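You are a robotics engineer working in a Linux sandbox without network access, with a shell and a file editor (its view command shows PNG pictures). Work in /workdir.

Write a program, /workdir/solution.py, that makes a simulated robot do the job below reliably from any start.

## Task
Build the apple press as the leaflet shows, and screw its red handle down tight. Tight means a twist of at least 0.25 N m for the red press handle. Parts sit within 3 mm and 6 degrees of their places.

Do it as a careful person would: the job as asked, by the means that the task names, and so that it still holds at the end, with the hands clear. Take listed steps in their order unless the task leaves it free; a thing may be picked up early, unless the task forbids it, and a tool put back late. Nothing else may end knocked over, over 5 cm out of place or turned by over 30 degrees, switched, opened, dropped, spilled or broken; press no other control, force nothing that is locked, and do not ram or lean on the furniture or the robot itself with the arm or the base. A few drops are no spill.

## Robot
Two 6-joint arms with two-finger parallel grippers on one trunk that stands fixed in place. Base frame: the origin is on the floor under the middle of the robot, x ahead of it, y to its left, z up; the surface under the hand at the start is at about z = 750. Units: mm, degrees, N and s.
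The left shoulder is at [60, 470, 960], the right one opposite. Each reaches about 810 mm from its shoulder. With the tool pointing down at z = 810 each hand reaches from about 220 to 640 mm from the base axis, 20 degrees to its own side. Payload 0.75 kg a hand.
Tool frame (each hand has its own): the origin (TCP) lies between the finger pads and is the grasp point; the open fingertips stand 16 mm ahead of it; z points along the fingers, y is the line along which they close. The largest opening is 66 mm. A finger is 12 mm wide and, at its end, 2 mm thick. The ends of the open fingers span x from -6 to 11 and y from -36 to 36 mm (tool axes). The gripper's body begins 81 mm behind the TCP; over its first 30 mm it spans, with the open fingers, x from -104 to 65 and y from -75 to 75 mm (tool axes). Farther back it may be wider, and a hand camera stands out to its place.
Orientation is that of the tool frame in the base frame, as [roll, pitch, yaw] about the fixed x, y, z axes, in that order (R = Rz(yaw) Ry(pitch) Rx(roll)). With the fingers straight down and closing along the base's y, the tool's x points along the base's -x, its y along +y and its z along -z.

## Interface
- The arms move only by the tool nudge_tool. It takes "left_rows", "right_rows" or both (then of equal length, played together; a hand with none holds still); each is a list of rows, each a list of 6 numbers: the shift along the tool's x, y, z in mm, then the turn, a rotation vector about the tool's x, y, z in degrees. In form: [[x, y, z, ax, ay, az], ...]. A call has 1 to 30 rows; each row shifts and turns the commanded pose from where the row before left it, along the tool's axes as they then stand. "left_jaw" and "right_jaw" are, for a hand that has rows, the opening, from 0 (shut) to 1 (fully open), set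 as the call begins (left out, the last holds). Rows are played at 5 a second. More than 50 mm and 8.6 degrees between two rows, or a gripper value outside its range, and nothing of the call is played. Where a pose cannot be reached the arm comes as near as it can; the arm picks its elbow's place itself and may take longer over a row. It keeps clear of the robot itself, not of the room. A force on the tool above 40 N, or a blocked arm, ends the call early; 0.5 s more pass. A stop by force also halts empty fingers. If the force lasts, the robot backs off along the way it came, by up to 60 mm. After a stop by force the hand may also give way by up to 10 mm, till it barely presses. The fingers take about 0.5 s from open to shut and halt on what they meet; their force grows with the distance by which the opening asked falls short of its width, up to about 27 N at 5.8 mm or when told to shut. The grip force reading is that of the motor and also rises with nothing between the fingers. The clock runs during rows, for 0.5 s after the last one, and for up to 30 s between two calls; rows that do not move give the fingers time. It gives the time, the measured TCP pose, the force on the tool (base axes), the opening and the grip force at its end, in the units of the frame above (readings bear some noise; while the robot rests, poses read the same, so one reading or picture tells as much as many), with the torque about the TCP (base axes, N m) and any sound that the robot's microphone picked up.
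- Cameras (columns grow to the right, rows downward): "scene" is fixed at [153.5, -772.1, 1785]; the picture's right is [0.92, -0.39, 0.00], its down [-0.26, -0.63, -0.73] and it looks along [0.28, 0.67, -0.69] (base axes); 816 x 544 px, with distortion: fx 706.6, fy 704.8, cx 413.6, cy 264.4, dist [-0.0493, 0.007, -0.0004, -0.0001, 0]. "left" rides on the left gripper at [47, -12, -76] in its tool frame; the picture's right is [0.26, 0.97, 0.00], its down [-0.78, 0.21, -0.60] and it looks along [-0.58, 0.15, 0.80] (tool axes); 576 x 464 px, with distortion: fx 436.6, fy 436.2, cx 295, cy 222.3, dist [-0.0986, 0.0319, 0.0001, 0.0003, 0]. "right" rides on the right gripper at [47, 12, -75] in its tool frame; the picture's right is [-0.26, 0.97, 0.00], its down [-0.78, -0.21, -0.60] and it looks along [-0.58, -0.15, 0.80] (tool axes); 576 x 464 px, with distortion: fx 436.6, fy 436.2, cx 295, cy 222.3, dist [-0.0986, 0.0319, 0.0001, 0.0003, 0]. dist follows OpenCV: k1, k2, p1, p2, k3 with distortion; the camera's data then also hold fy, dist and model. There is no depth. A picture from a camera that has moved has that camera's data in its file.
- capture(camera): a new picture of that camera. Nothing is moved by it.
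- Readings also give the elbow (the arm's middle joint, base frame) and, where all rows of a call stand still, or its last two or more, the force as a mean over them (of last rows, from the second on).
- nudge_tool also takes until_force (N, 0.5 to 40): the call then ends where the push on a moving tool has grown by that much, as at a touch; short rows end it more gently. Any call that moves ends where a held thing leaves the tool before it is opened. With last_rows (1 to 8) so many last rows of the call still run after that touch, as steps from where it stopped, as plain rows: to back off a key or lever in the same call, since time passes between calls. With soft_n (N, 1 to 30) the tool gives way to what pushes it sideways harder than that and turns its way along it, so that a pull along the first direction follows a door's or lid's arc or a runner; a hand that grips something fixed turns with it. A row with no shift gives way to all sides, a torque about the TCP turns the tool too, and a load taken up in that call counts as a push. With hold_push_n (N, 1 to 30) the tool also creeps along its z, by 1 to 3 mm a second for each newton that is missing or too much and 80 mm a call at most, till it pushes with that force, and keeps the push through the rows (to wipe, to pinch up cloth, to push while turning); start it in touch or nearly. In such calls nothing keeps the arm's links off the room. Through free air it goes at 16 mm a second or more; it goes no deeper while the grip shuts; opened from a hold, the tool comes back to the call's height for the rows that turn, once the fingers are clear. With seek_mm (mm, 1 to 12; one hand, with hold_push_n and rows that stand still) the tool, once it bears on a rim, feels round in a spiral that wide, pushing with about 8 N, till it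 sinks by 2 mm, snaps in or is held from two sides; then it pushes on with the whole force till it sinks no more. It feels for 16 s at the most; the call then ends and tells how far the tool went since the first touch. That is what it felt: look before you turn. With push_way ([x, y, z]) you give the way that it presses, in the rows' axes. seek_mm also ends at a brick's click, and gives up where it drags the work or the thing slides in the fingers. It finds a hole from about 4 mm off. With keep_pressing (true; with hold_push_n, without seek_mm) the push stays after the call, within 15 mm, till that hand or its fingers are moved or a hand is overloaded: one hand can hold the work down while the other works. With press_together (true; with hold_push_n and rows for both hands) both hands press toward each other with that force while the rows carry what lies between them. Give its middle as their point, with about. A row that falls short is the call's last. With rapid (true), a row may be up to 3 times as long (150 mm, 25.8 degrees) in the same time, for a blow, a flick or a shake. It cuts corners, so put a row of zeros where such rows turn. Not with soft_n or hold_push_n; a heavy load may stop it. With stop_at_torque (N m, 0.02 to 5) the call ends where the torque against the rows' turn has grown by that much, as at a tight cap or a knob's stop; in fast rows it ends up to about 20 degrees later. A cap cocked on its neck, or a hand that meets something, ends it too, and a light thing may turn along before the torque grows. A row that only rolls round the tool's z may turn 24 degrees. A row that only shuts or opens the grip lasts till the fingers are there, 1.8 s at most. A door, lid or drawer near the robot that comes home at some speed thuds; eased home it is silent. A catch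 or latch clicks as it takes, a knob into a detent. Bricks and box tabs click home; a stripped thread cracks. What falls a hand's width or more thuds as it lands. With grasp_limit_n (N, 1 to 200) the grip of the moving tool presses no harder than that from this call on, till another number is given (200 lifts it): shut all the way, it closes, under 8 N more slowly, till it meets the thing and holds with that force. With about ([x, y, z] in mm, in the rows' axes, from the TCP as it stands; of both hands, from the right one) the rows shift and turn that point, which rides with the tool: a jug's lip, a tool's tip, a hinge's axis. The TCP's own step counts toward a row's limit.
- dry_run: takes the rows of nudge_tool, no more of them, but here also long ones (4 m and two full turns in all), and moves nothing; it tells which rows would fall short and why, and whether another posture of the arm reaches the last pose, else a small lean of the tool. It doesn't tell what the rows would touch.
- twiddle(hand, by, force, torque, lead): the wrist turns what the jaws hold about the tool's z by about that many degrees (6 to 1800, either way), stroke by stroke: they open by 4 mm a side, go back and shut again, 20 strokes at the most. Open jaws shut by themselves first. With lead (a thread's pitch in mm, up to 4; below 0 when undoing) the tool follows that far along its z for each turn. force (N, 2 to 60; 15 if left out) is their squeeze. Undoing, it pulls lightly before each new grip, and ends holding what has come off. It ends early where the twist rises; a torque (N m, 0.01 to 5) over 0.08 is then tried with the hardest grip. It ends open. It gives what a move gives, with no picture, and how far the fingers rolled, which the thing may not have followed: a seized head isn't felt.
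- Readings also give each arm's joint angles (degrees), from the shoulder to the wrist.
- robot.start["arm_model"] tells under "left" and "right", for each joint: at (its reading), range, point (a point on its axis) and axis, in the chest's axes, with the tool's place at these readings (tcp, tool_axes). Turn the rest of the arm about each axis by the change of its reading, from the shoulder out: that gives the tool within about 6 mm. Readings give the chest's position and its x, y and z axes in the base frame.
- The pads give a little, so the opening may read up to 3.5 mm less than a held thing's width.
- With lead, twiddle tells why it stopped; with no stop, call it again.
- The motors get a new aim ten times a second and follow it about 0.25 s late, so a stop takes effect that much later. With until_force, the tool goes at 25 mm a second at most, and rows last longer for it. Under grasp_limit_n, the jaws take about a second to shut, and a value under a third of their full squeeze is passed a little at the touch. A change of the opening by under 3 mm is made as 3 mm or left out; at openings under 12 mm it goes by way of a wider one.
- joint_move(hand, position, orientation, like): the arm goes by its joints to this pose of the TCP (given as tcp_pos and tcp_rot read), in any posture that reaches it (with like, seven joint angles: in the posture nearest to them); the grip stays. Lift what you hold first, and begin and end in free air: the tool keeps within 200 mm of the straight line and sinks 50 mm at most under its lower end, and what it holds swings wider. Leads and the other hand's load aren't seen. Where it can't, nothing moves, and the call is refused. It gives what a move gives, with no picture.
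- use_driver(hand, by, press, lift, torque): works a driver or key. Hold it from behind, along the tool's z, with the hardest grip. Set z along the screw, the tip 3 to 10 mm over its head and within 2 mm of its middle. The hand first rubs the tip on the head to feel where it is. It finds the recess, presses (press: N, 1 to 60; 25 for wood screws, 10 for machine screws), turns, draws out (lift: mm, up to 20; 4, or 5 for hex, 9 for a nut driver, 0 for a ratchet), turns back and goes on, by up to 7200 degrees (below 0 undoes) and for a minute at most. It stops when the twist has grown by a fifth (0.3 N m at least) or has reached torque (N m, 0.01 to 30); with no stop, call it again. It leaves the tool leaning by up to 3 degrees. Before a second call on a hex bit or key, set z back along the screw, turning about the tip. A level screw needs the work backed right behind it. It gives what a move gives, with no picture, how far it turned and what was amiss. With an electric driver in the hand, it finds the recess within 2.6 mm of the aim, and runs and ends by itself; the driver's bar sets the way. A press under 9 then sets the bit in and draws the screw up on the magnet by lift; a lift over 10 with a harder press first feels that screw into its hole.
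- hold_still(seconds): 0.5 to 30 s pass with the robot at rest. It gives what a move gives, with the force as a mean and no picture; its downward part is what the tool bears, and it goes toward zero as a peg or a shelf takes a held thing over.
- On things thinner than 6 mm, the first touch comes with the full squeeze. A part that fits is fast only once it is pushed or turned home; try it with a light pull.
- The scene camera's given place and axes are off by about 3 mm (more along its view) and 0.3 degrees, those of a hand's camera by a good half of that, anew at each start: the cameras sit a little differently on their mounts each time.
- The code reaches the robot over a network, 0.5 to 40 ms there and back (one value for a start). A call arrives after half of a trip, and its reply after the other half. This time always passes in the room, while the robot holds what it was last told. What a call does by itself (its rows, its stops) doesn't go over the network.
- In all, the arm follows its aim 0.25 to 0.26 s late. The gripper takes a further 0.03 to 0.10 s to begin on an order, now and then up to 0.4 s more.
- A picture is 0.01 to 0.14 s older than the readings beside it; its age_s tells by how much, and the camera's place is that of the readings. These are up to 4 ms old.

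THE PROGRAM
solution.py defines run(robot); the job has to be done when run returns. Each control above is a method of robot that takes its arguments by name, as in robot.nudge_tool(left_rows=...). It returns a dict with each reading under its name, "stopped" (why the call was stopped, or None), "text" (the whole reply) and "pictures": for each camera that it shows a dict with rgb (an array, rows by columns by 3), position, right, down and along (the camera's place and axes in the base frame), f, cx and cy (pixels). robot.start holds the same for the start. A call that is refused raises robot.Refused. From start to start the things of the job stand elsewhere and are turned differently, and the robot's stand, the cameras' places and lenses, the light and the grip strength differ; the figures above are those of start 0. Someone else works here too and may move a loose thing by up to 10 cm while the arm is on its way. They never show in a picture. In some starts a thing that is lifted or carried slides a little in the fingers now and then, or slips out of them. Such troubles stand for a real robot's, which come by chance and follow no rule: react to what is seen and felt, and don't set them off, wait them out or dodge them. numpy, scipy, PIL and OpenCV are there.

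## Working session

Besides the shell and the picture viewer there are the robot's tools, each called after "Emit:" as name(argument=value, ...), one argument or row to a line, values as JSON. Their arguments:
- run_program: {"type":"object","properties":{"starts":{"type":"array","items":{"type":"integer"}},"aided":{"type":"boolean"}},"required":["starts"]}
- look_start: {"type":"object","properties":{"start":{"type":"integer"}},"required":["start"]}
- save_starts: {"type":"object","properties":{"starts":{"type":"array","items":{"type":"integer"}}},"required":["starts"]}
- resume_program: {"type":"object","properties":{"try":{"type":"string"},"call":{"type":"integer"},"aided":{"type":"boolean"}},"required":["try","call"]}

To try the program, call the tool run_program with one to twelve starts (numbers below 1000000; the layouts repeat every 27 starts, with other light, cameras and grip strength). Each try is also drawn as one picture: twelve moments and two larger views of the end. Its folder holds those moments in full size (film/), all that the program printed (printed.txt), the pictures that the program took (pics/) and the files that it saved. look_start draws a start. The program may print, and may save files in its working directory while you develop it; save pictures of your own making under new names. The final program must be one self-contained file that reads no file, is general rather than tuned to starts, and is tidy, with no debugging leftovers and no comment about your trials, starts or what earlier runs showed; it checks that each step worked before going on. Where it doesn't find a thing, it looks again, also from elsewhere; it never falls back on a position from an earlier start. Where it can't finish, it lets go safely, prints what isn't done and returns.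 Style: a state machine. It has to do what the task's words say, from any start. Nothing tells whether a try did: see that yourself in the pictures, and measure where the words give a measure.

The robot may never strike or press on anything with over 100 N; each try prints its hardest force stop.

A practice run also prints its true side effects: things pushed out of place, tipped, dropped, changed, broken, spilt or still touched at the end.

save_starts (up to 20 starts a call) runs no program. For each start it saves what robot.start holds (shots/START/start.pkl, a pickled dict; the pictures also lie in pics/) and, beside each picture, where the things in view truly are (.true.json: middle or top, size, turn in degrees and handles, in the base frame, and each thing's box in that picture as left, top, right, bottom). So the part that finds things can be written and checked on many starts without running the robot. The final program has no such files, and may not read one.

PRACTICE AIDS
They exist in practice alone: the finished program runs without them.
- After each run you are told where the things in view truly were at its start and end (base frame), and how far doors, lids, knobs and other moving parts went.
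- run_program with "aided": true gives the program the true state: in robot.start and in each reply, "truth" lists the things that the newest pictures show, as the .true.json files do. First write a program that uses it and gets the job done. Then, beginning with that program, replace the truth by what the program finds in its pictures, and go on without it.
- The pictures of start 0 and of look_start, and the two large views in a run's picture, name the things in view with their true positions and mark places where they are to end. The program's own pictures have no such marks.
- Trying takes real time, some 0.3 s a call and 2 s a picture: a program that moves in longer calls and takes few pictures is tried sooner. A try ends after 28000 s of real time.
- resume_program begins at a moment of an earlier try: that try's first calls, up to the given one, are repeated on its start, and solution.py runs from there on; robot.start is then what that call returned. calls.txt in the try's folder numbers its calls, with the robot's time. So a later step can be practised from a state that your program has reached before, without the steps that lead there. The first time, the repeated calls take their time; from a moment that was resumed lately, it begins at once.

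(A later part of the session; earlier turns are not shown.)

View /workdir/v/a.png

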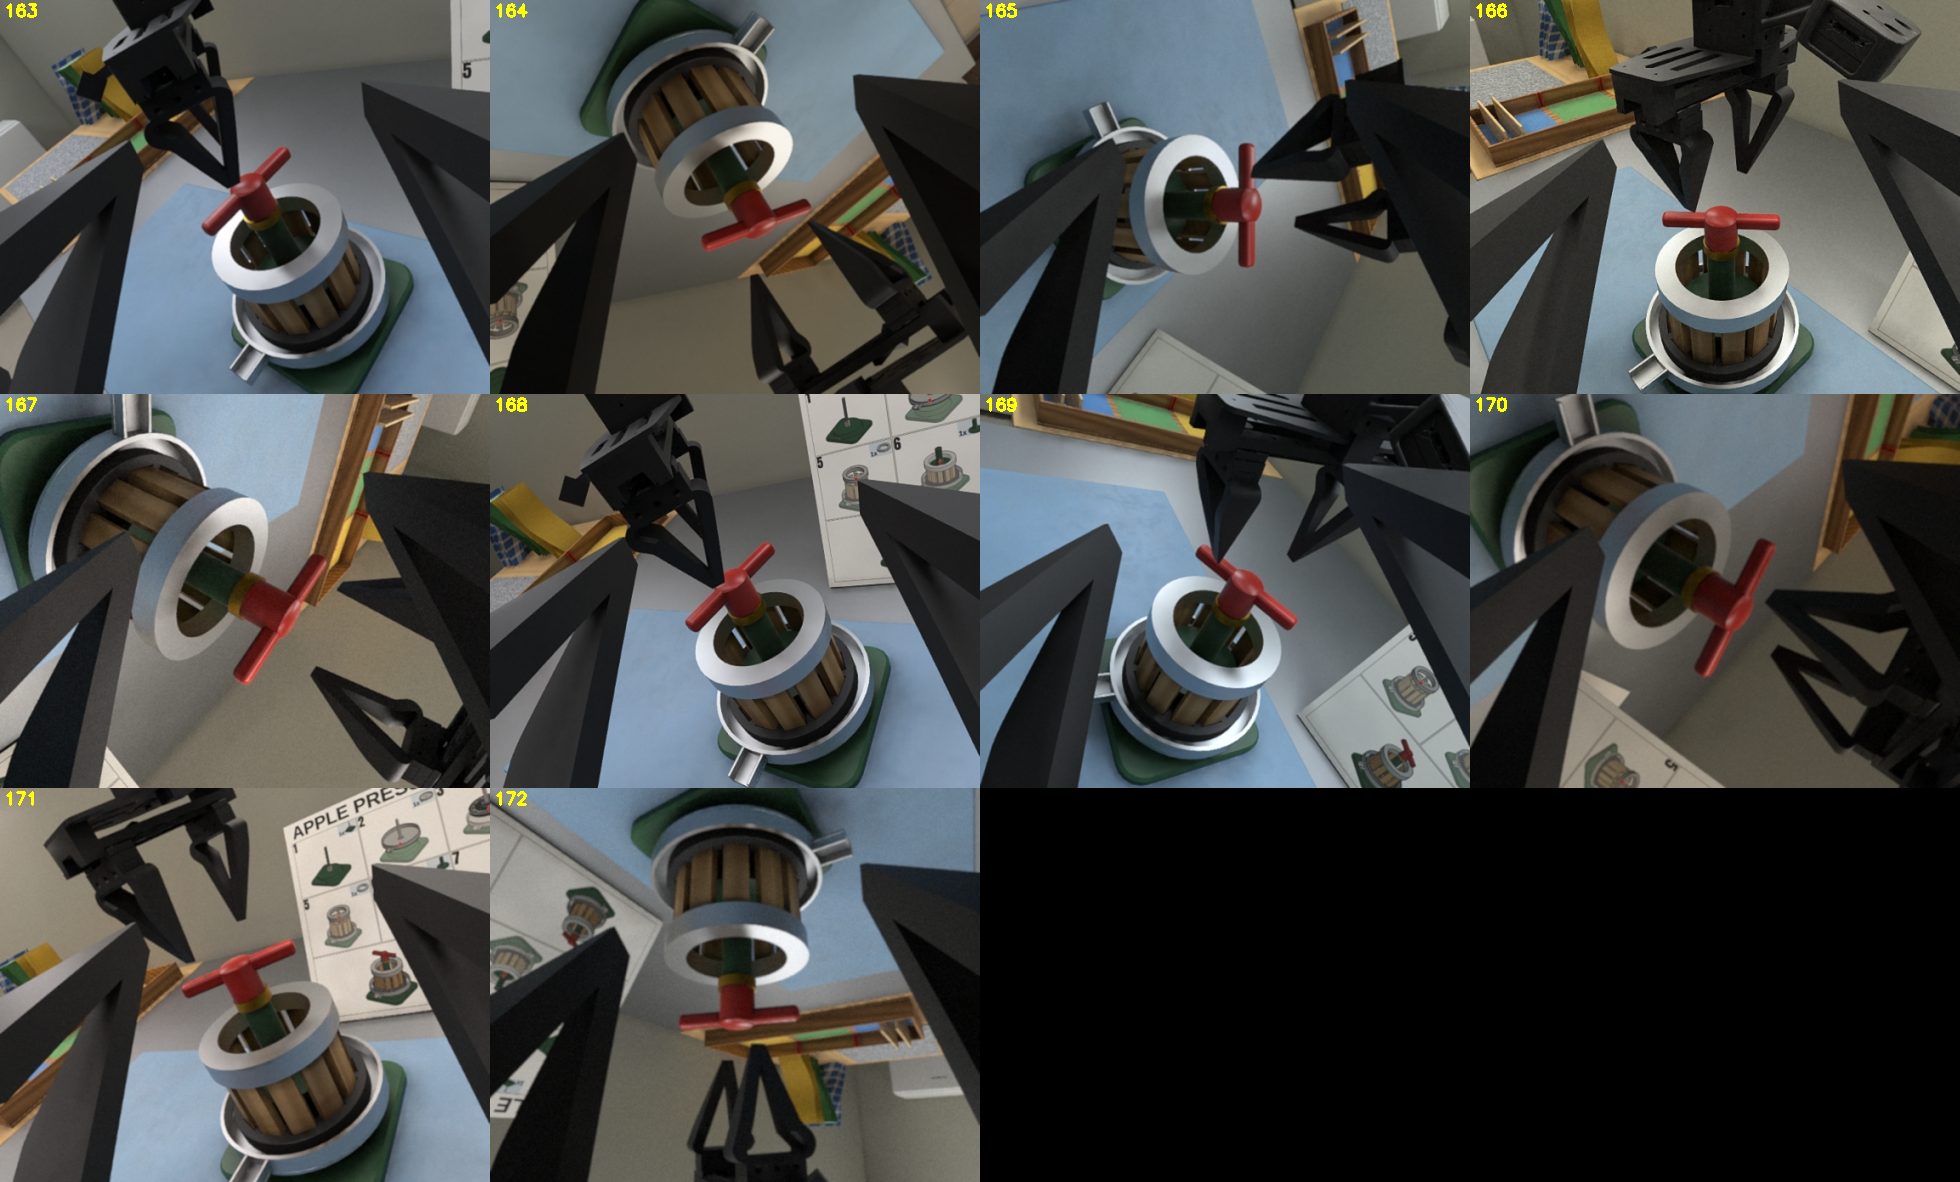

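View /workdir/v/b.png

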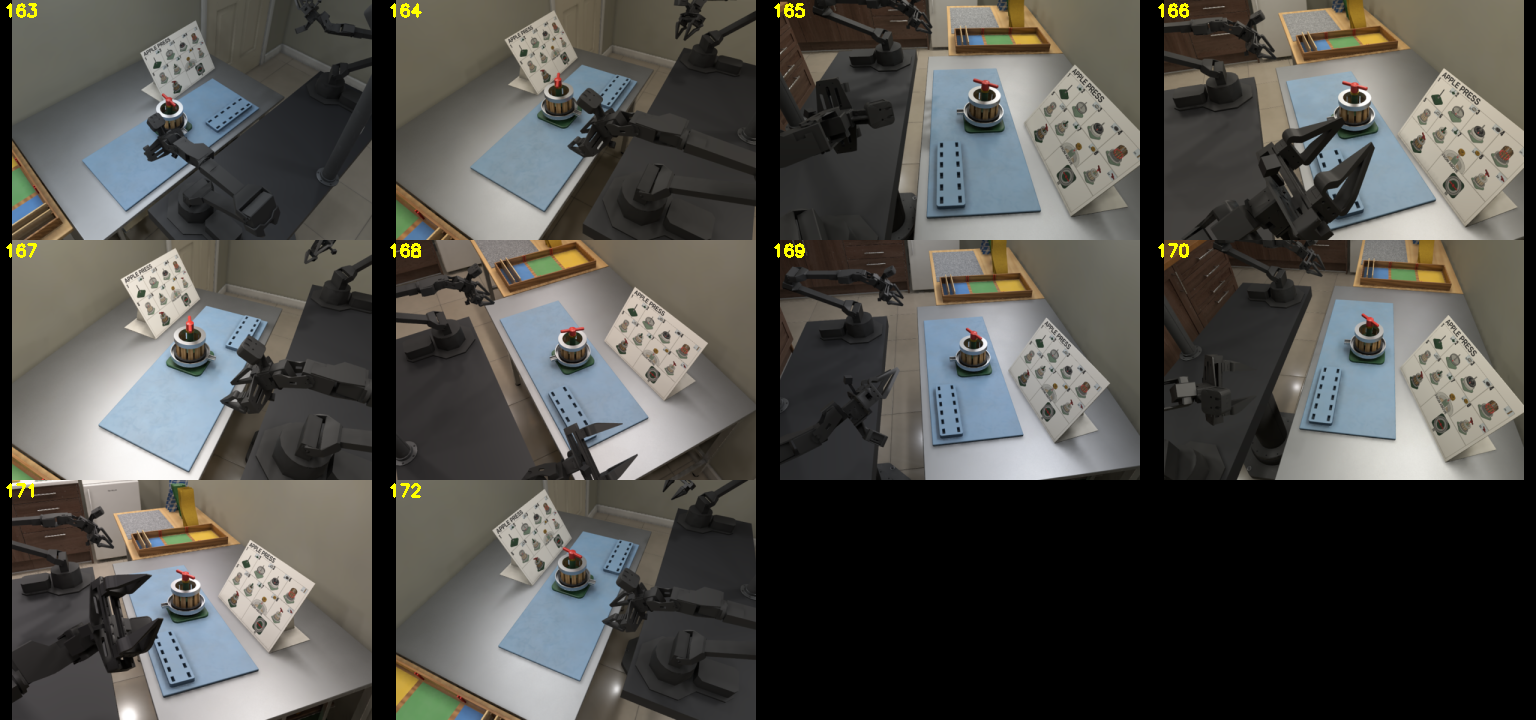

